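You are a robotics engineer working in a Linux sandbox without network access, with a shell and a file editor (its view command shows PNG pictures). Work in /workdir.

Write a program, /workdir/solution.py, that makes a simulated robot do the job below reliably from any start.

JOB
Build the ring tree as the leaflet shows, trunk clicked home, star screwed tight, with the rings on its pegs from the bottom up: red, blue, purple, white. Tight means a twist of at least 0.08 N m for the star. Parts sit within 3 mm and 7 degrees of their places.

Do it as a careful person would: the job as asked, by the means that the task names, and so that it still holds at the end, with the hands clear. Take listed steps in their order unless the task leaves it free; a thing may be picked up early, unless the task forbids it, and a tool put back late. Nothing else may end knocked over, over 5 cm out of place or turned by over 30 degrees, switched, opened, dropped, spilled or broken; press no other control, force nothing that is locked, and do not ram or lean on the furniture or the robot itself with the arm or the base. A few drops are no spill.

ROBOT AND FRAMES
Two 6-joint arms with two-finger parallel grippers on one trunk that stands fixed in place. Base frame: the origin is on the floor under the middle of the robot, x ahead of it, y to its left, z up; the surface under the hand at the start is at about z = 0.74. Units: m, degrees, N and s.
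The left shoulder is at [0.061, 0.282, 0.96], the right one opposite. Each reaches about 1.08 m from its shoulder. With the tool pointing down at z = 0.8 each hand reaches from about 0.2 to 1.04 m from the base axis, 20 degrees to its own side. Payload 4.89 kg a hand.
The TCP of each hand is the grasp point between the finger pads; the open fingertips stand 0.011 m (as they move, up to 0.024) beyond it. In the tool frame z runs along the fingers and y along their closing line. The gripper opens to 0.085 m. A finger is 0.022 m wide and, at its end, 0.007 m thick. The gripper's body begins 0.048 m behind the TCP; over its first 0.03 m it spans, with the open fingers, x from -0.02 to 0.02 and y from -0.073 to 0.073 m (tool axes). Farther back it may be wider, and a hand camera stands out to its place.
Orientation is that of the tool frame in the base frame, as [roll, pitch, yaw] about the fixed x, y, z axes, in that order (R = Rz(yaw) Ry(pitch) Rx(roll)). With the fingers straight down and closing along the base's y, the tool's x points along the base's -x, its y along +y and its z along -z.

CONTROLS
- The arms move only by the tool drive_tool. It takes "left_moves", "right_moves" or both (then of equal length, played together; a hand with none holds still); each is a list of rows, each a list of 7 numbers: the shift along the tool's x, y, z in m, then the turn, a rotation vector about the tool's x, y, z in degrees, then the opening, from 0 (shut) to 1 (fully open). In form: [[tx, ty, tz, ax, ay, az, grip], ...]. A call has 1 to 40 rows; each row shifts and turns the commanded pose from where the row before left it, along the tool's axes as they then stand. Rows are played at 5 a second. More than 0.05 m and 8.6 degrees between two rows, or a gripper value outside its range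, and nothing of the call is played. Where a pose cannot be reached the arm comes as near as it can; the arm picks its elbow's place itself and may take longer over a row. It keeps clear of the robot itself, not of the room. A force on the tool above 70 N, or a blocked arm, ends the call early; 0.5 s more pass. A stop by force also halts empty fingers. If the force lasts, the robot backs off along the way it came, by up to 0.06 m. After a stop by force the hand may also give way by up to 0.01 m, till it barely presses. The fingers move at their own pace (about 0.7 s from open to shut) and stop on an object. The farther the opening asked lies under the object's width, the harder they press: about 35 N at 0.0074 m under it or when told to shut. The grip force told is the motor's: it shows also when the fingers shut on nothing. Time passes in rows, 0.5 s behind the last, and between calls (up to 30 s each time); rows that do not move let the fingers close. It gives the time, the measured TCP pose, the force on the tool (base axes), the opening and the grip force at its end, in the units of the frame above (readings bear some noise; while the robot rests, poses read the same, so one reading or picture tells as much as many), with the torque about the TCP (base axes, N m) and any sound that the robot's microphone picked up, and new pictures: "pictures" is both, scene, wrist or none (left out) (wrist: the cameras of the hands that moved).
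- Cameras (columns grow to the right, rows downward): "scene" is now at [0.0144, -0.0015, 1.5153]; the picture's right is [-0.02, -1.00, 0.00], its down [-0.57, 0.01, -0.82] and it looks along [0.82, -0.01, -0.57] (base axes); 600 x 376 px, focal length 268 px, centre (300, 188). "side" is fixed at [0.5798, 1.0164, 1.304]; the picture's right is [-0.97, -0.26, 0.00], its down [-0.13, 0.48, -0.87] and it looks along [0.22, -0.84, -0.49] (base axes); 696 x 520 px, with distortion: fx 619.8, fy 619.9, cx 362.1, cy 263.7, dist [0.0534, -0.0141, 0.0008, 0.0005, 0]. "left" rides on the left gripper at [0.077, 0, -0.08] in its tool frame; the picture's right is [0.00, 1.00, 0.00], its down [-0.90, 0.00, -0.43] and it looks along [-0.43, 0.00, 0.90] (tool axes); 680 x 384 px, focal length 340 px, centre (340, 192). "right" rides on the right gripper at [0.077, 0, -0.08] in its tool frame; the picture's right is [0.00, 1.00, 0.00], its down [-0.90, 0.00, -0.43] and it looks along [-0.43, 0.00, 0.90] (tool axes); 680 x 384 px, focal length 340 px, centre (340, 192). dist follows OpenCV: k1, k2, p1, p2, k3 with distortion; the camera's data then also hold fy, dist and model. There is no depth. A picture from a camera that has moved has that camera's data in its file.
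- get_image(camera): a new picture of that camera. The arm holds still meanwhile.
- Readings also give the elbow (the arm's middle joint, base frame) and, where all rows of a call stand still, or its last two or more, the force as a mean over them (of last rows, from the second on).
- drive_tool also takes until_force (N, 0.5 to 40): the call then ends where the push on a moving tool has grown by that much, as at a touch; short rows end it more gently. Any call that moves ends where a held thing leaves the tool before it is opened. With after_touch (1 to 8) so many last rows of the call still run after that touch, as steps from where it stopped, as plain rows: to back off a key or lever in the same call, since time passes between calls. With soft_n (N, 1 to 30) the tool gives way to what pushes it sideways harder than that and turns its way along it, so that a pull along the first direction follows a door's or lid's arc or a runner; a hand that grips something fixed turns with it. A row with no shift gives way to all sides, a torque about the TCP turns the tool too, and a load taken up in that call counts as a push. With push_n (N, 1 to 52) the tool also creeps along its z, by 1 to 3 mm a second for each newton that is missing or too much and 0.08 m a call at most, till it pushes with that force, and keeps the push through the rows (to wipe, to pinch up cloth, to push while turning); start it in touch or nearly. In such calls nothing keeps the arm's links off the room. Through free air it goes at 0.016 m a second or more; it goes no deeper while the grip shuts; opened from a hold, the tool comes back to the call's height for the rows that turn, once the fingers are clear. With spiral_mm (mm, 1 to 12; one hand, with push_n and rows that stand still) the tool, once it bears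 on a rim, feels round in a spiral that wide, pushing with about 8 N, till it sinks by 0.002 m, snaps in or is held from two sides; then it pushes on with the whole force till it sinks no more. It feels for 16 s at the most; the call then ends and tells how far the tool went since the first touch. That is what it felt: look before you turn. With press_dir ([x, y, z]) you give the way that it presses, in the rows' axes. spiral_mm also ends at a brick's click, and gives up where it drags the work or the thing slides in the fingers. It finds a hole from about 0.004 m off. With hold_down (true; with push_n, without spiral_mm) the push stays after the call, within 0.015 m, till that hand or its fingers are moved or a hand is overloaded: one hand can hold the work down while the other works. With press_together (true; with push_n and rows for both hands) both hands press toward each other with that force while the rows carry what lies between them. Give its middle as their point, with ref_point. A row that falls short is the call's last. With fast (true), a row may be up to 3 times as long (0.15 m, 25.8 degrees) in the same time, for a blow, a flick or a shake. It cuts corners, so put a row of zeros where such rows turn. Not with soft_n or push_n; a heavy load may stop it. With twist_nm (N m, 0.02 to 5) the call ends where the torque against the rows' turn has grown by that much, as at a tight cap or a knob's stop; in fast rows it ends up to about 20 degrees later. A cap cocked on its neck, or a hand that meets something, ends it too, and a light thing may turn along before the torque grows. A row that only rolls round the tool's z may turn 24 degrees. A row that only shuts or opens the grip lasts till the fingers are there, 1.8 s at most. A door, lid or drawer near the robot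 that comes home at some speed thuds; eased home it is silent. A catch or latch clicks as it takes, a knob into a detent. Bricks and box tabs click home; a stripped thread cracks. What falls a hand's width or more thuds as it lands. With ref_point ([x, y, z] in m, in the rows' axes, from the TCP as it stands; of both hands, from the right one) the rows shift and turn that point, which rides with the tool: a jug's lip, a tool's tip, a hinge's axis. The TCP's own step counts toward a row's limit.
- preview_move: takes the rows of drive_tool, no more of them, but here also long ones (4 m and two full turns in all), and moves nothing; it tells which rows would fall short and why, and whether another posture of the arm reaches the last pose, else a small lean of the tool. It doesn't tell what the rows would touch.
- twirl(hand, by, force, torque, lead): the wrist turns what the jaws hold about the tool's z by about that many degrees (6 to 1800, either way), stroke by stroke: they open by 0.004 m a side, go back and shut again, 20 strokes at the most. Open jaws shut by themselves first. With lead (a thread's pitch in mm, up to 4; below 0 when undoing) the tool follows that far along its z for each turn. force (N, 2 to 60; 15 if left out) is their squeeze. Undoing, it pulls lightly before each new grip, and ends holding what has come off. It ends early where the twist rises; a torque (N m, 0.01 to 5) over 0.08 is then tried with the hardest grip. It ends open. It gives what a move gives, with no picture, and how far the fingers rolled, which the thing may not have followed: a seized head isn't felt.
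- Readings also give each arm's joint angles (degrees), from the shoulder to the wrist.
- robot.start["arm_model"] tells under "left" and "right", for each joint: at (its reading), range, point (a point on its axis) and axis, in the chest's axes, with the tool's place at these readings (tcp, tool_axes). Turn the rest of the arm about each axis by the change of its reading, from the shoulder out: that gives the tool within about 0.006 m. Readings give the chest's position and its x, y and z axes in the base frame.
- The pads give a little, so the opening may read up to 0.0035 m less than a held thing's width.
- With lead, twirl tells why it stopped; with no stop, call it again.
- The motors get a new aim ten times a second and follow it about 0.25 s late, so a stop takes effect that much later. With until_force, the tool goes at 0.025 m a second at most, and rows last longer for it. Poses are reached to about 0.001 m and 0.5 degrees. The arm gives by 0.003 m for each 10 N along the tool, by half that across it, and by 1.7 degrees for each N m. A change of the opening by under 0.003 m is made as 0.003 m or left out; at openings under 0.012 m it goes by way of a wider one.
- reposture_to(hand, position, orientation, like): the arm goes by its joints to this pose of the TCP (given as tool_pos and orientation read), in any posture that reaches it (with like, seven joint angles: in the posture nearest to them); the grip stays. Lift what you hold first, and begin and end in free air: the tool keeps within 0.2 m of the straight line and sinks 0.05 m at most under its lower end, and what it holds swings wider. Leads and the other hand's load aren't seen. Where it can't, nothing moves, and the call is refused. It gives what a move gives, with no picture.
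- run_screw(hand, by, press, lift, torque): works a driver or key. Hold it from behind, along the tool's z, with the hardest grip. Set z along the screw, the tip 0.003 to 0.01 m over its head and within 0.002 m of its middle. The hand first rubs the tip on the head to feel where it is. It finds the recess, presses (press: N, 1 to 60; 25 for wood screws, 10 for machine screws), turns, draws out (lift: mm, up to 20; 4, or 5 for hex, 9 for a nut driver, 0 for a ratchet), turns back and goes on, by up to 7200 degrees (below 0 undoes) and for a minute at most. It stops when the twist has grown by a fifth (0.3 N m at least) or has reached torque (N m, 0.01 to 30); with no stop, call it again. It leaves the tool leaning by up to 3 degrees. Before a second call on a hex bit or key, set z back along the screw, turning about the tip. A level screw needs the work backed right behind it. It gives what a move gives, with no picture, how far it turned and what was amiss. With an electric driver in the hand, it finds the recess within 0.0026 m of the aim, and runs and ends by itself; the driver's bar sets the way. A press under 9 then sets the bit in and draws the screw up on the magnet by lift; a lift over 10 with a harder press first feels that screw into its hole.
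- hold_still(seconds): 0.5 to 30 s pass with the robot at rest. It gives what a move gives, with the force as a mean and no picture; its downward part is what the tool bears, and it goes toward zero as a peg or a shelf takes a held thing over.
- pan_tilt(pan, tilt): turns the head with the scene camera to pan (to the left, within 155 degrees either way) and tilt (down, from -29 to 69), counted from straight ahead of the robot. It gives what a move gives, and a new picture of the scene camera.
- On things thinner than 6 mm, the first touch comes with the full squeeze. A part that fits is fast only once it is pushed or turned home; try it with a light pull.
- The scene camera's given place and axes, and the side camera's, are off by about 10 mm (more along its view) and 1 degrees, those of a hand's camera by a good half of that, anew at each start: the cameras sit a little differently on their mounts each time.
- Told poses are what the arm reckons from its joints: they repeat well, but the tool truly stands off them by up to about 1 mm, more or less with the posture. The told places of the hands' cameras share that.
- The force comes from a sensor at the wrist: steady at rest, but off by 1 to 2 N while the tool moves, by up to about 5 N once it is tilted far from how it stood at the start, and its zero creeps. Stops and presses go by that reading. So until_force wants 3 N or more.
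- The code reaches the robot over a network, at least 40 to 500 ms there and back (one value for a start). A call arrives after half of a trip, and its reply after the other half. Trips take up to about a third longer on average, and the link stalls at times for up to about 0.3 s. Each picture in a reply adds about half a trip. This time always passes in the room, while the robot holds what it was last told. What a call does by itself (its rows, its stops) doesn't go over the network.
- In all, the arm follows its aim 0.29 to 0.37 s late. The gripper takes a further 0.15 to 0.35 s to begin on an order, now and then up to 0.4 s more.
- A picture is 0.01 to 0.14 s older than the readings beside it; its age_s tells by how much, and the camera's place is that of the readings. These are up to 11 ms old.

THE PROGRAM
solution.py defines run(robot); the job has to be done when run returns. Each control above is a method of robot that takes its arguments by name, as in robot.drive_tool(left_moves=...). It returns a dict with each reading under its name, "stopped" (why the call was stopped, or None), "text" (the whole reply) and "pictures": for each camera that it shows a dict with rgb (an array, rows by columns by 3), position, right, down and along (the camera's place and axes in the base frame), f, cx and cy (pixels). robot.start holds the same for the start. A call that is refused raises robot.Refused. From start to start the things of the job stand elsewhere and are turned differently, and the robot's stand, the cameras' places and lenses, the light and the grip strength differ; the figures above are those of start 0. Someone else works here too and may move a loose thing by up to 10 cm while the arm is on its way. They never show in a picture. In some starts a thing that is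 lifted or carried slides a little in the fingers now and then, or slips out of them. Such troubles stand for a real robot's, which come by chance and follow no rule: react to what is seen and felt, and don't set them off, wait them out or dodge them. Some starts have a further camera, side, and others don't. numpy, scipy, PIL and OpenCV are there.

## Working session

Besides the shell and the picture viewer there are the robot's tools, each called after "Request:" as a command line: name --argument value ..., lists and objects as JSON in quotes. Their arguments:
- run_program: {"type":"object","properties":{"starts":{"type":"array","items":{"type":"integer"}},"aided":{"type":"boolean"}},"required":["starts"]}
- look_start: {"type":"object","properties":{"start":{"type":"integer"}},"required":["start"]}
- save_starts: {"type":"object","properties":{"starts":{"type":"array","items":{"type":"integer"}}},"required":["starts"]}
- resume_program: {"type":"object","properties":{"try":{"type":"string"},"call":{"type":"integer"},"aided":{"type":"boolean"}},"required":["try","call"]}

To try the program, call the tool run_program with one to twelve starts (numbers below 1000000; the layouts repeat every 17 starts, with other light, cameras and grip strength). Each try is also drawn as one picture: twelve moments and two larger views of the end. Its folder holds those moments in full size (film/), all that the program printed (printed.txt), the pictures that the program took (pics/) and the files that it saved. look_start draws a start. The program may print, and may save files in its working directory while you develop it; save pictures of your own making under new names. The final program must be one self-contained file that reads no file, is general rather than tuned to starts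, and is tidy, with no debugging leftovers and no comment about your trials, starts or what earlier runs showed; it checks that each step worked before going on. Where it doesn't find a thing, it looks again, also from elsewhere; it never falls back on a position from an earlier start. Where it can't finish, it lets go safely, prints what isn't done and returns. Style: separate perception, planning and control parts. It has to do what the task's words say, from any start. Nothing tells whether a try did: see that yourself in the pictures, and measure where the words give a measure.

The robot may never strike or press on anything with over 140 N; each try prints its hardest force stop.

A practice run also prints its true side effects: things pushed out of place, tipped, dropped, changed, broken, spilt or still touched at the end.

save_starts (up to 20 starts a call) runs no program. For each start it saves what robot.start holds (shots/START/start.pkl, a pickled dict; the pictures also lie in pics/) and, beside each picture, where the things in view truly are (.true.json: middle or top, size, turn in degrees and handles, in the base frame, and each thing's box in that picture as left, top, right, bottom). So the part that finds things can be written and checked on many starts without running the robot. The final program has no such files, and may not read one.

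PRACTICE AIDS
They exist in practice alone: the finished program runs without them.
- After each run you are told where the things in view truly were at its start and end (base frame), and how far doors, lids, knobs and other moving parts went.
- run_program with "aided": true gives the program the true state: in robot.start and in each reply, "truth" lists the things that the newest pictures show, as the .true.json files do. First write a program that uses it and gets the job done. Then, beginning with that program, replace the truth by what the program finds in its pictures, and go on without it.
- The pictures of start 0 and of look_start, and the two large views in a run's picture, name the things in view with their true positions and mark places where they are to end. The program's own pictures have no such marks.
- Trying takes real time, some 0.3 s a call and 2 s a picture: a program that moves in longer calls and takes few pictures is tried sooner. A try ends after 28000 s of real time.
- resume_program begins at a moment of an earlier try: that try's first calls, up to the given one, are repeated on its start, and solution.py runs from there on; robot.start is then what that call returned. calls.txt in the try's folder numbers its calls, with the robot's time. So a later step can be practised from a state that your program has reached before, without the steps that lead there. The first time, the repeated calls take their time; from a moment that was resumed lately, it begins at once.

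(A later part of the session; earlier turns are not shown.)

```bash
cd /workdir && cat src/p6_bench.py src/p7_job.py
```

```text
# ======================================================================================
# 5. Skills: looking, picking, placing, pressing and screwing
# ======================================================================================

KIT = {"base": 1, "trunk": 1, "bead": 5, "ring": 8, "star": 1, **dict.fromkeys(BOUGH_LENGTHS, 1)}
SURVEY = {"left": [(0.66, 0.5, 30), (0.89, 0.5, 42), (0.89, 0.24, 42), (0.66, 0.24, 30)],
          "right": [(0.66, 0.02, 30), (0.89, 0.02, 42), (0.89, -0.24, 42), (0.66, -0.24, 30)]}
TOUCH = 6.0
STAR_TWIST = 0.14


class Moved(Trouble):
    """A part was found some way from where the plan had it."""


@dataclass
class Load:
    """A part in a hand, how it is held by now, and where it is bound."""
    hand: Hand
    part: Part
    grasp: Grasp
    seat: Seat

    @property
    def pose(self):
        return self.hand.pose @ inverse(self.grasp.pose)

    @property
    def points(self):
        return apply(inverse(self.grasp.pose), thinned(self.part.shape.skin, 0.006))

    @property
    def held(self):
        return self.grasp.width - 0.005 < self.hand.width < self.grasp.width + 0.003


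class Bench:
    """The two hands, what is known of the parts, and the moves that keep that knowledge fresh."""

    def __init__(self, robot):
        self.hands = {side: Hand(robot, side) for side in SIDES}
        self.scene = Scene([], [], on_table(1.2, 0), None)
        self.load = None

    def things(self, *without):
        carried = [self.load.part] if self.load else []
        return as_things(part for part in self.scene.tree + self.scene.loose if part not in (*without, *carried))

    def space(self, hand, seat=None):
        return self.scene.space(hand.side, self.load and self.load.part, seat, self.hands[other_side(hand.side)].joints)

    # ---- getting about

    def go(self, hand, goal, space=None):
        """Takes a hand through free air to a pose."""
        start, end = joints_for(hand.side, hand.pose, 3 * LEEWAY), joints_for(hand.side, goal, LEEWAY)
        points = self.load.points if self.load and self.load.hand is hand else None
        path = end is not None and (space or self.space(hand)).route(
            hand.joints if start is None else start, end, max(hand.opening, hand.width), points)
        if not path:
            raise Trouble(f"no free way for the {hand.side} hand")
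        hand.travel(path, 0.045 if points is None else 0.035)

    def park(self, hand):
        if np.abs(hand.joints - parked(hand.side)).max() > 3:
            self.go(hand, arm_at(hand.side, parked(hand.side))[0])

    def use(self, side):
        """The hand on that side, once the other is out of its way."""
        self.park(self.hands[other_side(side)])
        return self.hands[side]

    def view_of(self, side, target, reach, slants, azimuths, headroom=0.05):
        """A picture of a place, with open fingers unless they hold something; None if that hand can't get one."""
        hand = self.use(side)
        space = self.space(hand)
        space.floor += headroom
        tools = viewpoints(space, hand.mount, target, reach, slants, azimuths, self.load and self.load.points)
        if not tools:
            return None
        if not self.load and space.gap(hand.joints, FULL_OPENING) > TIGHT:
            hand.opening = FULL_OPENING
        self.go(hand, tools[0], space)
        return self.look_at_load() if self.load else hand.look()

    # ---- looking the table over

    def overview(self, side, swing=0):
        views = [self.view_of(side, (x, y, TABLE_Z), 0.37, [slant, slant + 10, slant - 10],
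                              [swing, swing - 30, swing + 30] if self.scene.tree else [swing], 0.09)
                 for x, y, slant in SURVEY[side]]
        return [view for view in views if view]

    def calibrate(self, side, views):
        """Finds the camera's place on a hand, from the views so far and from two close ones of the base."""
        hand, base = self.hands[side], self.scene.tree[0]
        facing = bearing(base.middle - arm_origin(side))
        for slants, swings in (([25, 35, 50, 60], (-30, -15)), ([55, 45], (30, 15))):
            view = self.view_of(side, base.middle, 0.24, slants, [facing + swing for swing in swings])
            views += [view] if view else []
        seen = [(view, found[0].pose) for view in views for found in [sightings(view, ["base"])] if found]
        if seen:
            hand.mount, _ = calibrate_on_base(*zip(*seen))
        for view in views:
            view.mount = hand.mount

    def first_survey(self):
        scene, views = self.scene, {side: self.overview(side) for side in SIDES}
        for side in SIDES:
            self.hands[side].mount = calibrate_on_fingers(views[side])
        self.take_stock(views["left"] + views["right"])
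        if not scene.tree:
            raise Trouble("the base isn't in sight")
        scene.leaflet = find_leaflet(views["left"] + views["right"], scene.loose)
        for side in ("right", "left"):
            self.calibrate(side, views[side])
        self.take_stock(views["left"] + views["right"])
        scene.area = ConvexHull(np.concatenate([part.skin[:, :2] for part in scene.tree + scene.loose]))

    def take_stock(self, views):
        parts = find_parts(views, KIT)
        self.scene.tree = [part for part in parts if part.kind == "base"]
        self.scene.loose = [part for part in parts if part.kind != "base"]
        name_colours([part for part in parts if part.kind == "ring"], RING_COLOURS * 2)

    def survey(self, swing):
        """Looks the table over again, and finds the tree and the loose parts anew."""
        scene, views = self.scene, self.overview("left", swing) + self.overview("right", swing)
        self.move_tree(find_tree(views, scene.tree))
        wanted = {kind: count - sum(part.kind == kind for part in scene.tree) for kind, count in KIT.items()}
        scene.loose = find_parts(views, {kind: count for kind, count in wanted.items() if count}, scene.tree, scene.loose)
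        colours = [colour for colour in RING_COLOURS for _ in range(2 - sum(part.colour == colour for part in scene.tree))]
        name_colours([part for part in scene.loose if part.kind == "ring"], colours)

    def move_tree(self, fit):
        if not fit.good:
            raise Trouble("the tree isn't where it was")
        change = fit.pose @ inverse(self.scene.tree[0].pose)
        for part in self.scene.tree:
            part.pose = change @ part.pose

    def look_at_tree(self, views, host=None):
        """Corrects the tree's pose by what the views show of it, and that of a bough within its play."""
        fit = follow_tree(views, self.scene.tree, self.things(*self.scene.tree))
        if fit.edges >= 30:
            self.move_tree(fit)
        if host and host.kind in BOUGH_LENGTHS:
            host.pose = follow_bough(views, host, self.things(host)).pose

    # ---- picking up

    def pick(self, plan):
        hand, part, grasp = self.use(plan.side), plan.part, plan.grasp
        hand.opening = grasp.opening
        self.go(hand, plan.approach)
        self.look_before_grasp(hand.look(), part)
        above, goal = hand.pose, part.pose @ plan.twin @ grasp.pose
        try:
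            if all(hand.feel(goal, TOUCH, 0.004) and distance(hand.pose, goal) > 0.002 for _ in range(2)):
                raise Trouble(f"something is in the way to the {part.name}")
            self.check_between_fingers(hand.look(), part)
            held_at = centred(inverse(part.pose @ plan.twin) @ hand.pose, grasp.pose)
            load = Load(hand, part, replace(grasp, pose=held_at), plan.seat)
            hand.grip(grasp.width - 0.01)
            if not load.held:
                hand.grip(grasp.opening)
                raise Trouble(f"the fingers missed the {part.name}")
            self.load = load
        finally:
            hand.slide(above)

    def look_before_grasp(self, view, part):
        fit = locate(view, part.kind, part.pose, 0.008, (0,), self.things(part))
        if not fit.good:
            raise Trouble(f"the {part.name} isn't where it was")
        strayed = np.linalg.norm(apply(fit.pose, part.shape.skin) - part.skin, axis=1).max()
        part.pose = fit.pose
        if strayed > 0.006:
            raise Moved(f"the {part.name} has moved")

    def check_between_fingers(self, view, part):
        fit = search(view, alone(part.kind), part.pose, 0.002, (0,), self.things(part), view.camera[:3, :2].T)
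        if fit.score < 0.6 * GOOD_SCORE:
            raise Trouble(f"the {part.name} isn't between the fingers")

    # ---- putting down

    def look_at_load(self):
        """Takes a picture and finds the held part in it."""
        load = self.load
        view = load.hand.look()
        if not load.held:
            raise Trouble(f"the {load.part.name} slipped out")
        fit = follow_load(view, load.part.kind, load.pose, self.things())
        if fit.good:
            load.grasp = replace(load.grasp, pose=inverse(fit.pose) @ view.tool)
        view.carried = [(load.part.shape, load.pose)]
        return view

    def line_up(self, seat, turned):
        """Brings the held part right over its seat."""
        load, hand = self.load, self.load.hand

        def over_seat(height):
            return raised(seat.pose @ turned @ load.grasp.pose, height)

        if seat.kind == "trunk" and seat.host:
            facing = bearing(over_seat(0)[:3, 2])
            view = self.view_of(hand.side, seat.host.middle, 0.26, [45, 35, 55], [facing, facing - 25, facing + 25], 0)
            if view:
                self.look_at_tree([view])
        self.go(hand, over_seat(seat.entry + STAGING))
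        views = []
        for _ in range(6):
            views.append(self.look_at_load())
            if seat.host:
                self.look_at_tree(views[:1] + views[1:][-1:], seat.host)
            goal = over_seat(seat.entry + HOVER)
            if self.space(hand, seat).gap_along(over_seat(0), goal, load.grasp.opening, LEEWAY, 0.001) < 0.001:
                raise Trouble(f"the {load.part.name} can't be put down the way it is held")
            miss = distance(load.pose, goal @ inverse(load.grasp.pose))
            if miss < (0.0009 if seat.host else 0.003) and angle_between(hand.pose, goal) < (0.8 if seat.host else 2):
                return
            hand.slide(goal, 0.012)
        raise Trouble(f"the {load.part.name} won't line up")

    def lower(self, seat, turned):
        """Lowers the held part onto its seat, feeling for the way in where it catches."""
        hand, goal = self.load.hand, seat.pose @ turned @ self.load.grasp.pose
        threaded, force = max(0.0, seat.entry - 0.016), TOUCH
        for _ in range(8):
            before = hand.height - goal[2, 3]
            if before > threaded + 0.002:
                touched = hand.feel(raised(goal, threaded - 0.001), force, min(0.02, seat.entry + 0.005))
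            else:
                touched = hand.feel(raised(goal, -0.001), force, 0.007)
            left = hand.height - goal[2, 3]
            if not self.load.held:
                raise Trouble(f"the {self.load.part.name} slipped out")
            stuck = touched and before - left < 0.002
            if left < (0.007 if stuck else 0.003):
                return
            if stuck and (not seat.host or force > 2 * TOUCH):
                break
            if stuck and (left < threaded + 0.003 or force == TOUCH):
                force += 4
            elif stuck:
                hand.press(10, 1, spiral_mm=4)
                goal = raised(hand.pose, goal[2, 3] - hand.height)
        hand.slide(raised(goal, seat.entry + STAGING), 0.008)
        raise Trouble(f"the {self.load.part.name} won't go down")

    def release(self):
        """Lets the held part go on its seat, and draws the hand back."""
        load, self.load = self.load, None
        load.part.pose = load.seat.pose
        if load.seat.host:
            self.scene.loose.remove(load.part)
            self.scene.tree.append(load.part)
        load.hand.grip(load.grasp.opening)
        self.back_off(load.hand)

    def back_off(self, hand):
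        way = self.space(hand).way_out(hand.pose, hand.opening, LEEWAY, least=0.0005)
        hand.slide(way[0] if way else raised(hand.pose, 0.07))

    def put(self, seat, turned):
        """Puts the held part on a seat."""
        hand, part, self.load.seat = self.load.hand, self.load.part, seat
        self.line_up(seat, turned)
        self.lower(seat, turned)
        self.release()
        view = hand.look()
        if part in self.scene.tree:
            self.look_at_tree([view], part)

    def carry_out(self, plan):
        self.pick(plan)
        self.put(plan.seat, plan.turned)

    # ---- after trouble

    def free_hands(self):
        """Brings both hands into free air, with nothing in them."""
        load = self.load
        if load and not load.held:
            self.load = None
            load.hand.grip(load.grasp.opening)
        for hand in self.hands.values():
            if self.space(hand).gap(hand.joints, hand.opening) < ROOMY:
                self.back_off(hand)
        if self.load:
            self.set_aside()

    def set_aside(self):
        """Puts the held part on a free spot of the table."""
        load, scene = self.load, self.scene
        self.look_at_load()
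        space = self.space(load.hand)
        for rest in (lying(load.part.kind), np.eye(4))[:1 + (load.part.kind == "star")]:
            for pose in itertools.islice(scene.free_places(load.part, rest, scene.tree), 80):
                seat = Seat(load.part.kind, pose)
                placing = plan_place(space, seat, load.grasp)
                if placing:
                    return self.put(seat, placing[1])
        raise Trouble(f"there is no place to put the {load.part.name} down")

    # ---- the trunk and the star

    def over_trunk(self, height, yaws):
        """The hand that gets best onto the trunk's axis at that height, with its pose, pointing straight down."""
        trunk, options = self.scene.tree[1], []
        for side, yaw in itertools.product(SIDES, yaws):
            tool = trunk.pose @ shift(z=height) @ aim(yaw, 0)
            joints = joints_for(side, raised(tool, 0.03), LEEWAY)
            if joints is not None and self.space(self.hands[side]).gap(joints, 0.0) > TIGHT:
                options.append((strain(joints), side, tool))
        if not options:
            raise Trouble("the top of the trunk is out of reach")
        _, side, tool = min(options, key=lambda option: option[0])
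        return self.use(side), tool

    def click_trunk(self):
        """Presses the trunk down with shut fingers, harder and harder, till it snaps into the socket."""
        if any("snap" in hand.sounds for hand in self.hands.values()):
            return
        hand, tool = self.over_trunk(TRUNK_LENGTH + STUD_LENGTH + fingertip(0), range(0, 360, 15))
        hand.opening = 0.0
        self.go(hand, raised(tool, 0.03))
        self.look_at_tree([hand.look()])
        tool = make_pose(apply(self.scene.tree[1].pose, (0, 0, TRUNK_LENGTH + STUD_LENGTH + fingertip(0))), tool[:3, :3])
        hand.slide(raised(tool, 0.01))
        if hand.feel(raised(tool, -0.004), 4, 0.014):
            for force in (20, 30, 40, 48, 52):
                if "snap" not in hand.sounds:
                    hand.press(force, 2)
        hand.slide(raised(tool, 0.03))
        if "snap" not in hand.sounds:
            raise Trouble("the trunk didn't click")


# ======================================================================================
# 6. The job
# ======================================================================================

class Job:
    """Works through the leaflet, and gets back on track after trouble."""

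    MOST_TRIES = 10

    def __init__(self, robot):
        self.bench = Bench(robot)
        self.scene = self.bench.scene
        self.swings = itertools.cycle((0, 30, -30))

    def persist(self, action, *arguments):
        """Repeats an action till it tells that it is done, and looks things over anew after each trouble."""
        unsure, reason = False, "it took too many moves"
        for _ in range(self.MOST_TRIES):
            try:
                if unsure:
                    self.bench.free_hands()
                    self.bench.survey(next(self.swings))
                unsure = False
                if action(*arguments):
                    return
            except Trouble as trouble:
                unsure, reason = not isinstance(trouble, Moved), str(trouble)
        raise Trouble(reason)

    def prepare(self):
        """Makes one move toward having the base and all parts where the hands can work; tells when they are."""
        base, site = self.scene.tree[0], self.scene.site()
        if site is None:
            raise Trouble("there is no place to build the tree")
        plan = self.scene.timely_move(site)
        if plan is None and distance(site, base.pose) < 0.001:
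            base.pose = site
            return True
        plan = plan or self.scene.direct(base, Seat("base", site))
        if plan is None:
            raise Trouble("the base can't be brought within reach")
        self.bench.carry_out(plan)
        return False

    def advance(self, step):
        """Makes one move toward a step; tells when it is done."""
        if not self.scene.has(step):
            plan = self.scene.plan(step)
            if plan is None:
                raise Trouble(f"no {step.colour} {step.kind} was found within reach")
            self.bench.carry_out(plan)
            if plan.seat.host is None:
                return False
        if step.kind == "trunk":
            self.bench.click_trunk()
        if step.kind == "star":
            self.bench.tighten_star()
        return True
```

```bash
cd /workdir && sed -n 1,330p src/p2_perception.py
```

```text
# ======================================================================================
# 2. Perception
# ======================================================================================

FREE = 1.0
FIXED = 1e-5
LEVEL = np.eye(3)[:2]
GOOD_SCORE = 0.42


def resting(kind):
    """How far the fit of a part on the table may stray: along x, y, z (m) and about x, y, z (rad)."""
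    return np.array([FREE, FREE, 0.0004, FIXED, FIXED, FIXED if kind in ("bead", "ring") else FREE])


def ramp(value, low, high):
    return np.clip((value - low) / (high - low), 0, 1)


def sample(image, pixels):
    """Bilinear samples of an image at an array of (column, row) pixels."""
    flat = pixels.reshape(len(pixels), -1, 2).astype(np.float32)
    values = cv2.remap(image, flat, None, cv2.INTER_LINEAR, borderMode=cv2.BORDER_REPLICATE)
    return values.reshape(pixels.shape[:-1] + image.shape[2:])


class View:
    """A picture of a hand's camera, with the tool's pose and opening at that time."""

    carried = ()

    def __init__(self, picture, opening, mount):
        axes = Rotation.from_matrix(np.c_[picture["right"], picture["down"], picture["along"]]).as_matrix()
        self.tool = make_pose(picture["position"], axes) @ inverse(NOMINAL_MOUNT)
        self.mount = mount
        self.opening = round(opening, 3)
        self.rgb = np.asarray(picture["rgb"])
        self.focal = picture["f"]
        self.centre = np.array([picture["cx"], picture["cy"]]) - 0.5
        self.size = np.array(self.rgb.shape[1::-1])

    @property
    def camera(self):
        return self.tool @ self.mount

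    @property
    def riders(self):
        """The hand and what it carries, each as (shape, pose)."""
        return [(hand_shape(self.opening), self.tool), *self.carried]

    def project(self, points):
        local = apply(inverse(self.camera), points)
        return local[..., :2] / np.maximum(local[..., 2:], 1e-3) * self.focal + self.centre

    def rays(self, pixels):
        return np.c_[(pixels - self.centre) / self.focal, np.ones(len(pixels))]

    def on_plane(self, pixels, height):
        """Where the rays through the pixels meet a level plane."""
        camera = self.camera
        rays = self.rays(np.atleast_2d(pixels)) @ camera[:3, :3].T
        return camera[:3, 3] + rays * ((height - camera[2, 3]) / np.minimum(rays[:, 2:], -1e-3))

    def contains(self, pixels, margin=3):
        return np.all((pixels > margin) & (pixels < self.size - 1 - margin), axis=-1)

    def shows(self, point):
        """Whether a point lies in the picture, near enough to make out a part there."""
        return bool(self.contains(self.project(point))) and np.linalg.norm(point - self.camera[:3, 3]) < 0.65

    @cached_property
    def smooth(self):
        return cv2.GaussianBlur(self.rgb.astype(np.float32), (0, 0), 0.7)

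    @cached_property
    def tint(self):
        """Log red/green, log blue/green and brightness, each relative to the white table."""
        logs = np.log(self.smooth + 6)
        chroma = logs[..., [0, 2]] - logs[..., 1:2]
        light = self.smooth.mean(axis=2)
        pale = np.abs(chroma).max(axis=2) < 0.3
        white = pale & (light >= np.percentile(light[pale], 60)) if pale.any() else ~pale
        return np.dstack([chroma - np.median(chroma[white], axis=0), light / np.median(light[white])])

    @cached_property
    def likeness(self):
        """For each paint, how much each pixel looks like it (0 to 1)."""
        red, blue, light = np.moveaxis(self.tint, 2, 0)
        warm = ramp(red, -0.1, 0.05) * ramp(red + 0.5 * blue, 0.65, 0.4)
        maps = {"green": ramp(-red, 0.18, 0.4) * ramp(blue, 0.2, 0.0),
                "red": ramp(red + 0.5 * blue, 0.45, 0.8),
                "brown": ramp(light, 0.68, 0.48) * ramp(red, 0.9, 0.6) * ramp(red, -0.2, -0.05),
                "wood": warm * ramp(red - blue, 0.2, 0.5),
                "gold": warm * ramp(-blue, 0.15, 0.55),
                "dark": ramp(light, 0.65, 0.4) * ramp(np.abs(red) + np.abs(blue), 0.6, 0.35)}
        return {name: values.astype(np.float32) for name, values in maps.items()}

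    def trace(self, pixels, things):
        """Depth, paint and index of the nearest of the (shape, pose) things at each pixel."""
        rays = self.rays(pixels).astype(np.float32)
        low, high = rays[:, :2].min(axis=0), rays[:, :2].max(axis=0)
        depth, paint, index = np.full(len(rays), np.inf), np.full(len(rays), "", "U8"), np.full(len(rays), -1)
        to_camera = inverse(self.camera)
        for number, (shape, pose) in enumerate(things):
            corners = apply(to_camera @ pose, shape.triangles)
            flat = corners[..., :2] / np.maximum(corners[..., 2:], 1e-3)
            normals = np.cross(corners[:, 1] - corners[:, 0], corners[:, 2] - corners[:, 0])
            offsets = np.sum(normals * corners[:, 0], axis=1)
            keep = np.flatnonzero((offsets < 0) & np.all((flat.max(axis=1) > low) & (flat.min(axis=1) < high), axis=1))
            if not len(keep):
                continue
            inside = np.ones((len(rays), len(keep)), bool)
            for k in range(3):
                inside &= rays @ np.cross(corners[keep, k - 1], corners[keep, k]).T.astype(np.float32) <= 0
            ray, face = np.nonzero(inside)
            face = keep[face]
            reach = offsets[face] / np.minimum(np.sum(rays[ray] * normals[face], axis=1), -1e-15)
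            order = [k for k in np.argsort(-reach) if reach[k] < depth[ray[k]]]
            depth[ray[order]], paint[ray[order]], index[ray[order]] = reach[order], shape.paints[face[order]], number
        return depth, paint, index


class Outline:
    """The edges that some rigidly joined pieces should show in a view, and the paints beside them."""

    GAP = 2.0

    def __init__(self, view, pieces, pose, others=(), with_hand=True, most=350):
        self.view, self.pose = view, pose
        eye = apply(inverse(pose), view.camera[:3, 3])
        points, tangents, contours = [], [], []
        for shape, place in pieces:
            sight = apply(inverse(place), eye) - shape.points
            a, b = np.sum(sight * shape.normal_a, axis=1) > 0, np.sum(sight * shape.normal_b, axis=1) > 0
            shown = (a ^ b) | (a & b & shape.creases)
            points.append(apply(place, shape.points[shown]))
            tangents.append(shape.tangents[shown] @ place[:3, :3].T)
            contours.append((a ^ b)[shown])
        points, tangents, contours = map(np.concatenate, (points, tangents, contours))
        total = len(points)
        keep = np.flatnonzero(view.contains(view.project(apply(pose, points)), 5))
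        in_frame = len(keep) / total
        keep = keep[np.linspace(0, len(keep) - 1, min(len(keep), most)).astype(int)]
        self.points, self.contours, self.share = points[keep], contours[keep], 0.0
        self.pixels = view.project(apply(pose, self.points))
        along = view.project(apply(pose, self.points + 1e-4 * tangents[keep])) - self.pixels
        self.normals = along[:, ::-1] * (-1, 1) / np.maximum(np.linalg.norm(along, axis=1, keepdims=True), 1e-9)
        self.paints = np.full((2, len(keep)), "", "U8")
        if len(keep):
            things = [(shape, pose @ place) for shape, place in pieces] + list(others)
            self._drop_hidden(pose, things + view.riders * with_hand, len(pieces))
            self.share *= in_frame

    def _drop_hidden(self, pose, things, own):
        probes = np.concatenate([self.pixels + step * self.normals for step in (self.GAP, -self.GAP, 0.3, -0.3)])
        depth, paint, index = (values.reshape(4, -1) for values in self.view.trace(probes, things))
        nearer = depth < apply(inverse(self.view.camera) @ pose, self.points)[:, 2] - 0.002
        covered = (nearer[:2] & (index[:2] >= own)).any(axis=0)
        shown = ~covered & ~(nearer[2] & nearer[3])
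        self.share = 1 - covered.mean()
        self.paints = paint[:2]
        self.keep(shown)

    def keep(self, chosen):
        self.points, self.pixels, self.normals, self.contours = (
            values[chosen] for values in (self.points, self.pixels, self.normals, self.contours))
        self.paints = self.paints[:, chosen]

    def scores(self, shifts=np.zeros((1, 3))):
        """How well the paints change across the edges as they should, for each shift of the pieces."""
        total, count = np.zeros(len(shifts)), 0
        pixels = self.view.project(apply(self.pose, self.points)[:, None] + shifts)
        for name, likeness in self.view.likeness.items():
            sides = (self.paints[0] == name).astype(int) - (self.paints[1] == name)
            if sides.any():
                at, gap = pixels[sides != 0], (self.GAP * sides[:, None] * self.normals)[sides != 0][:, None]
                total += np.sum(sample(likeness, at + gap) - sample(likeness, at - gap), axis=0)
                count += np.count_nonzero(sides)
        return total / max(count, 15)

    def best_shift(self, radius, axes=LEVEL):
        """The best shift within the radius along two axes, and its score."""
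        best, step = np.zeros(3), min(0.003, max(0.0004, radius / 12))
        for reach, spacing in ((radius, step), (step, step / 4)):
            steps = np.arange(-round(reach / spacing), round(reach / spacing) + 1) * spacing
            shifts = best + np.stack(np.meshgrid(steps, steps), axis=-1).reshape(-1, 2) @ axes
            scores = self.scores(shifts)
            chosen = np.argmax(scores - 0.03 * np.linalg.norm(shifts, axis=1) / radius)
            best = shifts[chosen]
        return best, float(scores[chosen])

    def _agreement(self, lines):
        """For places along each edge's normal, whether the paints change there the way they should."""
        agreement = np.where(self.paints[0] == self.paints[1], 0.5, 1.0)[:, None] * np.ones(lines.shape[1])
        for name, likeness in self.view.likeness.items():
            sides = (self.paints[0] == name).astype(int) - (self.paints[1] == name)
            if sides.any():
                at, gap = lines[sides != 0], (1.2 * sides[:, None] * self.normals)[sides != 0][:, None]
                agreement[sides != 0] *= 0.05 + ramp(sample(likeness, at + gap) - sample(likeness, at - gap), -0.1, 0.3)
        return agreement

    def match(self, pose, reach):
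        """Seeks the sharpest change of colour across each edge: (points, normals, pixels, weights)."""
        view = self.view
        pixels = view.project(apply(pose, self.points))
        if not len(pixels):
            return self.points, self.normals, pixels, np.zeros(0)
        offsets = np.arange(-reach - 1, reach + 1.01, 0.25)
        lines = pixels[:, None] + offsets[:, None] * self.normals[:, None]
        along = self.normals[:, None, ::-1] * (-1, 1)
        colours = sum(sample(view.smooth, lines + k * along) for k in (-1, 0, 1)) / 3
        change = np.linalg.norm(colours[:, 6:] - colours[:, :-6], axis=2)
        offsets = offsets[3:-3]
        peaks = (change[:, 1:-1] >= change[:, :-2]) & (change[:, 1:-1] > change[:, 2:])
        nearness = np.exp(-0.5 * (offsets[1:-1] / (0.8 * reach)) ** 2)
        agreement = self._agreement(lines[:, 4:-4])
        merit = peaks * change[:, 1:-1] * nearness * agreement
        rows, best = np.arange(len(pixels)), merit.argmax(axis=1) + 1
        before, peak, after = (change[rows, best + k] for k in (-1, 0, 1))
        found = offsets[best] + 0.125 * (before - after) / np.minimum(before - 2 * peak + after, -1e-6)
        weights = peaks.any(axis=1) * ramp(peak, 5, 25) * agreement[rows, best - 1] * np.where(self.contours, 1, 0.3)
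        good = weights > 0
        return self.points[good], self.normals[good], (pixels + found[:, None] * self.normals)[good], weights[good]

    def snugness(self):
        """The share of the edges that lie right on a change of colour."""
        points, _, pixels, weights = self.match(self.pose, 2)
        misses = np.linalg.norm(self.view.project(apply(self.pose, points)) - pixels, axis=1)
        return weights @ np.exp(-0.5 * (misses / 0.8) ** 2) / max(10, np.where(self.contours, 1, 0.3).sum())


@dataclass
class Fit:
    pose: np.ndarray
    score: float
    share: float
    edges: int = 0
    snug: float = 0.0

    @property
    def good(self):
        return self.score >= GOOD_SCORE


def alone(kind):
    return [(shape_of(kind), np.eye(4))]


def as_things(parts):
    return [(part.shape, part.pose) for part in parts]


def centre_of(pieces):
    shape, place = pieces[0]
    return apply(place, (shape.low + shape.high) / 2)


def refine(views, pieces, pose, slack, others=(), axes=np.eye(4), reaches=(3, 2, 1.5), prior=None):
    """Moves the pieces until their edges lie on those in the views.

    slack holds the pose near the prior (by default the given pose), along and about the given axes.
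    """
    prior = pose if prior is None else prior
    pivot = make_pose(apply(prior, centre_of(pieces)), axes[:3, :3])
    local = inverse(pivot) @ prior
    start = inverse(pivot) @ pose @ inverse(local)
    step = np.r_[start[:3, 3], Rotation.from_matrix(start[:3, :3]).as_rotvec()]
    for stage, reach in enumerate(reaches):
        if stage in (0, len(reaches) - 1):
            outlines = [Outline(view, pieces, pose, others) for view in views]
        matches = [outline.match(pose, reach) for outline in outlines]
        weights = np.concatenate([match[3] * 60 / max(60, len(match[3])) for match in matches])

        def misses(values):
            moved = pivot @ twist(values) @ local
            return np.concatenate([np.sum((view.project(apply(moved, points)) - pixels) * normals, axis=1)
                                   for view, (points, normals, pixels, _) in zip(views, matches)])

        slopes = np.stack([(misses(step + 1e-5 * axis) - misses(step)) / 1e-5 for axis in np.eye(6)], axis=1)
        stiffness = 0.7 ** 2 / np.minimum(slack, [0.03] * 3 + [0.5] * 3) ** 2
        for _ in range(4):
            errors = misses(step)
            trust = weights / (1 + (errors / (0.35 * reach)) ** 2)
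            step -= np.linalg.solve(slopes.T @ (slopes * trust[:, None]) + np.diag(stiffness),
                                    slopes.T @ (trust * errors) + stiffness * step)
        pose = pivot @ twist(step) @ local
    return judge(views, pieces, pose, others)


def judge(views, pieces, pose, others=()):
    """How well the views bear out that the pieces are at this pose."""
    outlines = [Outline(view, pieces, pose, others) for view in views]
    counts = [len(outline.points) + 1e-6 for outline in outlines]
    score, snug = np.average([(outline.scores()[0], outline.snugness()) for outline in outlines], 0, counts)
    return Fit(pose, score, max(outline.share for outline in outlines), int(max(counts)), snug)


def search(view, pieces, pose, radius, turns=(0,), others=(), axes=LEVEL):
    """The best pose within a radius along two axes, turned about the third by one of the turns."""
    middle, best = apply(pose, centre_of(pieces)), None
    for degrees in sorted(turns, key=abs):
        turned = twist(np.r_[middle, np.cross(*axes) * math.radians(degrees)]) @ shift(*-middle) @ pose
        outline = Outline(view, pieces, turned, others, most=200)
        offset, score = outline.best_shift(radius, axes)
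        if best is None or score > best.score + 0.01:
            best = Fit(shift(*offset) @ turned, score, outline.share)
    return best


def locate(view, kind, pose, radius, yaws=(0,), others=()):
    """Finds a part that rests on the table near the given pose."""
    rough = search(view, alone(kind), pose, radius, yaws, others)
    if rough.score < 0.5 * GOOD_SCORE:
        return rough
    return refine([view], alone(kind), rough.pose, resting(kind), others)


def likelier(expected, *rivals):
    """The expected fit, unless a rival is clearly better."""
    rival = max(rivals, key=lambda fit: fit.snug, default=expected)
    return rival if rival.snug > expected.snug + 0.2 and rival.good else expected


def follow_load(view, kind, pose, others=()):
    """Finds a held part near where it should be; it can slide and turn only between the pads.

    One picture tells its distance poorly, so that is kept unless the part has clearly slid.
    """
```

```bash
cd /workdir && sed -n 331,620p src/p2_perception.py
```

```text
    pieces, slack = alone(kind), np.array([0.004, 0.0003, 0.004, 0.003, 0.03, 0.003])
    sight = apply(inverse(view.tool) @ pose, centre_of(pieces)) - view.mount[:3, 3]
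    facing = view.tool @ turn("y", math.degrees(math.atan2(sight[0], sight[2])))
    rough = search(view, pieces, pose, 0.012, (0, -4, 4, -9, 9, -15, 15), others, view.tool[:3, [0, 2]].T)
    kept = refine([view], pieces, pose, np.array([0.0002, 0.0001, FIXED, 0.001, 0.002, 0.001]), others, facing)
    slid = [refine([view], pieces, start, slack, others, view.tool, (6, 4, 3, 2, 1.5)) for start in (pose, rough.pose)]
    before, *after = (view.project(apply(fit.pose, shape_of(kind).skin)) for fit in (kept, *slid))
    return likelier(kept, *[fit for fit, pixels in zip(slid, after)
                            if np.abs(pixels - before)[view.contains(before)].max(initial=0) > 2.5])


def follow_tree(views, tree, others=(), radius=0.015, turns=(0, -3, 3)):
    """Finds the tree within a radius of where it last stood, going by the last view first; gives its base's pose."""
    base = tree[0].pose
    pieces = [(part.shape, inverse(base) @ part.pose) for part in tree]
    slack = np.array([0.0005, 0.0005, 0.0003, FIXED, FIXED, 0.005])
    near = search(views[-1], pieces, base, 0.003, (0,), others, views[-1].camera[:3, :2].T)
    far = search(views[-1], pieces, base, radius, turns, others)
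    return likelier(refine(views, pieces, near.pose, slack, others, prior=base),
                    refine(views, pieces, far.pose, 6 * slack, others))


def find_tree(views, tree):
    """Finds the tree in the two views that face it best, even if it was moved some way."""
    middle = tree[0].middle
    views = sorted(views, key=lambda view: unit(middle - view.camera[:3, 3]) @ view.camera[:3, 2])[-2:]
    fit = follow_tree(views, tree)
    return fit if fit.good else follow_tree(views, tree, (), 0.11, range(-42, 43, 6))


def follow_bough(views, bough, others=()):
    """Fits a bough on the tree, within the play that it has on the trunk."""
    return refine(views, alone(bough.kind), bough.pose, np.array([0.0006, 0.0006, 0.0004, 0.002, 0.002, 0.02]), others)


# ---- finding loose parts

def blobs(view, paint, height, least_area):
    """Patches of a paint, each as its points on a level plane at that height over the table."""
    mask = cv2.morphologyEx((view.likeness[paint] > 0.5).astype(np.uint8), cv2.MORPH_CLOSE, np.ones((3, 3)))
    count, labels, stats, _ = cv2.connectedComponentsWithStats(mask)
    for label in range(1, count):
        if stats[label, cv2.CC_STAT_AREA] < 8:
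            continue
        points = view.on_plane(np.argwhere(labels == label)[:, ::-1].astype(float), TABLE_Z + height)
        sight = np.median(points, axis=0) - view.camera[:3, 3]
        reach = np.linalg.norm(sight)
        if reach < 0.75 and len(points) * (reach / view.focal) ** 2 > least_area and -sight[2] > 0.35 * reach:
            yield points[:, :2]


def spread(points):
    """Middle, bearing, length and width of the smallest rectangle round the points."""
    middle, (length, width), angle = cv2.minAreaRect(points.astype(np.float32) * 1000)
    if width > length:
        length, width, angle = width, length, angle + 90
    return np.array(middle) / 1000, angle, length / 1000, width / 1000


def guesses(view, kinds):
    """Guesses at loose parts from patches of colour: (kind, pose, radius, yaws) to search from."""
    for points in blobs(view, "red", 0.042, 1.2e-3) if "base" in kinds else ():
        middle, _, length, _ = spread(points)
        if length < 0.11:
            yield "base", on_table(*middle), 0.012, range(0, 90, 8)
    for points in blobs(view, "green", 0.009, 6e-4):
        middle, angle, length, width = spread(points)
        for kind, true_length in BOUGH_LENGTHS.items():
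            if abs(length - true_length) < 0.022 and width < 0.06:
                yaws = range(-40, 41, 8) if kind == "top bough" else (-3, 0, 3)
                yield kind, on_table(*middle, angle), 0.008, yaws
    for points in blobs(view, "wood", 0.012, 2.5e-4):
        middle, angle, length, width = spread(points)
        if 0.19 < length < 0.26 and width < 0.07:
            yield "trunk", on_table(*middle, angle) @ lying("trunk"), 0.015, (-2, 0, 2)
        elif 0.024 < width and length < 0.11:
            ends = [0] if length < 0.07 else [-0.25 * length, 0.25 * length]
            for along in ends:
                yield "bead", on_table(*middle, angle) @ shift(along), 0.014, (0,)
    for points in blobs(view, "gold", 0.009, 2e-5):
        middle, angle, length, width = spread(points)
        if 0.012 < length < 0.045:
            yield "ring", on_table(*middle), 0.012, (0,)
        elif 0.045 < length < 0.095 and width > 0.033:
            yield "star", on_table(*middle) @ lying("star"), 0.012, range(0, 360, 12)


def overlap(a, b):
    """Whether two parts would have to share their space."""
    if np.linalg.norm(a.middle - b.middle) > 0.25:
        return False
    return any(np.all((inside > first.shape.low + 0.003) & (inside < first.shape.high - 0.003), axis=1).mean() > 0.05
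               or np.linalg.norm((first.middle - second.middle)[:2]) < 0.015
               for first, second in ((a, b), (b, a))
               for inside in [apply(inverse(first.pose), second.skin)])


def stud_marks(views, trunk):
    """How sharply something stands out from the table where the trunk's stud should be."""
    axis = apply(trunk, [(0, 0, TRUNK_LENGTH + along) for along in np.linspace(0.005, 0.01, 4)])
    marks = []
    for view in views:
        across = unit(np.cross(trunk[:3, 2], axis[0] - view.camera[:3, 3]))
        pixels = view.project(axis[:, None] + np.linspace(-0.006, 0.006, 7)[:, None] * across)
        hiding = [(shape_of("bead"), trunk @ shift(z=TRUNK_LENGTH - BEAD_HEIGHT)), *view.riders]
        if view.shows(axis[0]) and view.contains(pixels).all() and view.trace(pixels.reshape(-1, 2), hiding)[2].max() < 0:
            marks.append(np.abs(np.diff(sample(view.tint, pixels)[..., 2], axis=1)).max(axis=1).mean())
    return np.mean(marks) if marks else 0.08


def stud_foremost(views, trunk):
    """A lying trunk's pose, turned end for end if the stud shows at the other end."""
    return max((trunk, trunk @ shift(z=TRUNK_LENGTH) @ turn("x", 180)), key=lambda pose: stud_marks(views, pose))


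def sightings(view, kinds, others=()):
    """The loose parts of these kinds that a view shows, best first."""
    found = []
    for kind, pose, radius, yaws in guesses(view, kinds):
        if kind in kinds:
            fit = locate(view, kind, pose, radius, yaws, others)
            if fit.good and fit.share > 0.6:
                found.append(Part(kind, fit.pose, fit.score * fit.share))
    return sorted(found, key=lambda part: -part.score)


def confirm(views, part, others=()):
    """Fits a loose part to all the views that should show it, and scores it by them."""
    showing = [view for view in views if view.shows(part.middle)
               and Outline(view, alone(part.kind), part.pose, others, most=60).share > 0.55]
    if not showing:
        return replace(part, score=0.7 * part.score)
    pose = refine(showing, alone(part.kind), part.pose, resting(part.kind), others).pose
    if part.kind == "trunk":
        pose = stud_foremost(views, pose)
    scores = [Outline(view, alone(part.kind), pose, others, most=160).best_shift(0.005)[1] for view in showing]
    return replace(part, pose=pose, score=np.mean(scores) * (1 - 0.3 / len(showing)))


def find_parts(views, wanted, known=(), earlier=()):
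    """The loose parts that the views agree on; wanted tells how many there are of each kind."""
    others, candidates = as_things(known), list(earlier)
    for part in sorted((part for view in views for part in sightings(view, wanted, others)), key=lambda p: -p.score):
        if not any(part.kind == other.kind and distance(part.pose, other.pose) < 0.003 + 0.005 * (other not in earlier)
                   for other in candidates):
            candidates.append(part)
    found = []
    confirmed = [confirm(views, part, others) for part in candidates]
    for part in sorted(confirmed, key=lambda part: (part.kind == "ring", -part.score)):
        room = sum(other.kind == part.kind for other in found) < wanted[part.kind]
        if room and part.score > 0.7 * GOOD_SCORE and not any(overlap(part, other) for other in [*found, *known]):
            found.append(part)
    for ring in (part for part in found if part.kind == "ring"):
        around = as_things(part for part in [*found, *known] if part is not ring)
        ring.colour_votes = ring.colour_votes / 4 + sum(band_votes(view, ring.pose, around) for view in views)
    return found


def band_votes(view, pose, others=()):
    """How many pixels of a ring's band speak for each of the ring colours."""
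    around = circle(48)
    facing = around @ apply(inverse(pose), view.camera[:3, 3])[:2]
    around = around[facing > 0.5 * facing.max()]
    points = np.concatenate([np.c_[0.0117 * around, np.full(len(around), z)] for z in (0.003, 0.0045, 0.006)])
    pixels = view.project(apply(pose, points))
    things = [(shape_of("ring"), pose), *view.riders, *others]
    pixels = pixels[view.contains(pixels)]
    pixels = pixels[view.trace(pixels, things)[1] == "band"] if len(pixels) else pixels
    if len(pixels) < 6:
        return np.zeros(len(RING_COLOURS))
    tints = sample(np.ascontiguousarray(view.tint[..., :2]), pixels)
    hues = np.degrees(np.arctan2(tints[:, 1], tints[:, 0]))
    strength = np.linalg.norm(tints, axis=1)
    votes = [ramp(strength, 0.15, 0.35) * ramp(np.abs(hues - hue), 38, 22) for hue in (-12, 118, 52)]
    votes.append(ramp(strength, 0.25, 0.12))
    height = np.linalg.norm(np.diff(view.project(apply(pose, [(0, 0, 0), (0, 0, 0.0085)])), axis=0))
    return np.mean(votes, axis=1) * max(0.0, height - 2.5)


def name_colours(rings, colours):
    """Shares the colours out among the rings, as their votes fit best."""
    if rings:
        votes = np.array([ring.colour_votes / (ring.colour_votes.sum() + 1) for ring in rings])
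        rows, columns = linear_sum_assignment(-votes[:, [RING_COLOURS.index(colour) for colour in colours]])
        for row, column in zip(rows, columns):
            rings[row].colour = colours[column]


def find_leaflet(views, parts):
    """The frame at the middle of the leaflet's lower edge: the nearest long dark line behind the parts."""
    step = 0.003
    xs = np.arange(np.median([part.middle[0] for part in parts]), 1.25, step)
    ys = np.arange(*ROOM_Y, 3 * step)
    grid = np.dstack([*np.meshgrid(xs, ys, indexing="ij"), np.full((len(xs), len(ys)), TABLE_Z)])
    lines = np.zeros(grid.shape[:2], np.float32)
    for view in views:
        light, pixels = np.ascontiguousarray(view.tint[..., 2]), view.project(grid)
        grooves = cv2.morphologyEx(light, cv2.MORPH_BLACKHAT, np.ones((7, 1)))
        pale = cv2.erode(light, np.ones((9, 9))) > 0.35
        lines = np.maximum(lines, ramp(sample(grooves * pale, pixels), 0.04, 0.1) * view.contains(pixels))
    lines = cv2.dilate(lines, np.ones((2, 1)))
    along = np.arange(-round(LEAFLET_WIDTH / 6 / step), round(LEAFLET_WIDTH / 6 / step) + 1)
    options = []
    for yaw in range(-20, 21):
        kernel = np.zeros((2 * len(along) + 1, len(along)), np.float32)
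        kernel[len(along) - np.round(3 * along * math.tan(math.radians(yaw))).astype(int), along - along[0]] = 1
        scores = cv2.filter2D(lines, -1, kernel / len(along), borderType=cv2.BORDER_CONSTANT)
        options += [(xs[i] - 0.1 * scores[i, j], xs[i], ys[j], yaw) for i, j in np.argwhere(scores > 0.75)]
    return on_table(*min(options)[1:]) if options else None


# ---- calibration of a hand's camera

@cache
def pad_shape(side):
    """The end of an open finger, with its rounded corners."""
    tip, corner = fingertip(FULL_OPENING) - 0.0003, 0.005
    arc = circle(24)[:7] * corner + (PAD_HALF_WIDTH - corner, tip - corner)
    section = np.vstack([arc, arc[::-1] * (-1, 1), [(-PAD_HALF_WIDTH, tip - 0.03), (PAD_HALF_WIDTH, tip - 0.03)]])
    low, high = sorted((side * FULL_OPENING / 2, side * (FULL_OPENING / 2 + 0.006)))
    return Shape(loft(section, [(0, low), (1, low), (1, high), (0, high)], "dark", turn("x", 90)))


def pad_outline(view, side):
    """The edges at the tip and round the inner face of an open finger, which stand free in the picture."""
    outline = Outline(view, [(pad_shape(side), np.eye(4))], view.tool, with_hand=False)
    behind_tip = fingertip(FULL_OPENING) - outline.points[:, 2]
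    inner_face = np.abs(outline.points[:, 1]) < FULL_OPENING / 2 + 1e-4
    outline.keep(outline.contours & (behind_tip < 0.022) & (inner_face | (behind_tip < 0.004)))
    return outline


def fit_mount(views, pad_matches, base_matches=(), base=np.eye(4), scale=1.0):
    """Sets the views' mount, and finds the base's pose, so that all matched edges agree."""
    start = views[0].mount

    def misses(values):
        errors = [np.r_[values[:3] / 0.02, values[3:6] / 0.01, values[6:] / 0.1] * 0.3]
        for matches, on_hand in ((base_matches, False), (pad_matches, True)):
            for view, (points, normals, pixels, weights) in matches:
                view.mount = start @ twist(values[:6])
                pose = view.tool if on_hand else base @ shift(*values[6:9]) @ turn("z", math.degrees(values[9]))
                errors.append(np.sum((view.project(apply(pose, points)) - pixels) * normals, axis=1) * np.sqrt(weights))
        return np.concatenate(errors)

    best = least_squares(misses, np.zeros(10), loss="cauchy", f_scale=scale, x_scale="jac", max_nfev=25).x
    for view in views:
        view.mount = start @ twist(best[:6])
    return base @ shift(*best[6:9]) @ turn("z", math.degrees(best[9]))


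def match_pads(views, reach):
    return [(view, pad_outline(view, side).match(view.tool, reach)) for view in views for side in (1, -1)]


def calibrate_on_fingers(views):
    """Roughly places the camera on the hand, from where the open fingers show."""
    matches = []
    for view, side in itertools.product(views, (1, -1)):
        outline = pad_outline(view, side)
        offset, score = outline.best_shift(0.014, view.camera[:3, :2].T)
        if score > GOOD_SCORE:
            pixels = view.project(apply(view.tool, outline.points) + offset)
            matches.append((view, (outline.points, outline.normals, pixels, score)))
    fit_mount(views, matches, scale=3.0)
    for reach in (4, 2):
        fit_mount(views, match_pads(views, reach), scale=reach / 3)
    return views[0].mount


def calibrate_on_base(views, base_poses):
    """Places the camera on the hand from views of the base, given its pose in each; also returns the base's fit."""
    base, matches = base_poses[0], []
    for view, pose in zip(views, base_poses):
        pose = min((pose @ twin for twin in symmetries("base")), key=lambda other: angle_between(base, other))
        matches.append((view, Outline(view, alone("base"), pose).match(pose, 3)))
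    for reach in (4, 2, 1.5):
        base = fit_mount(views, match_pads(views, reach), matches, base, reach / 3)
        matches = [(view, Outline(view, alone("base"), base).match(base, reach)) for view in views]
    return views[0].mount, judge(views, alone("base"), base)
```

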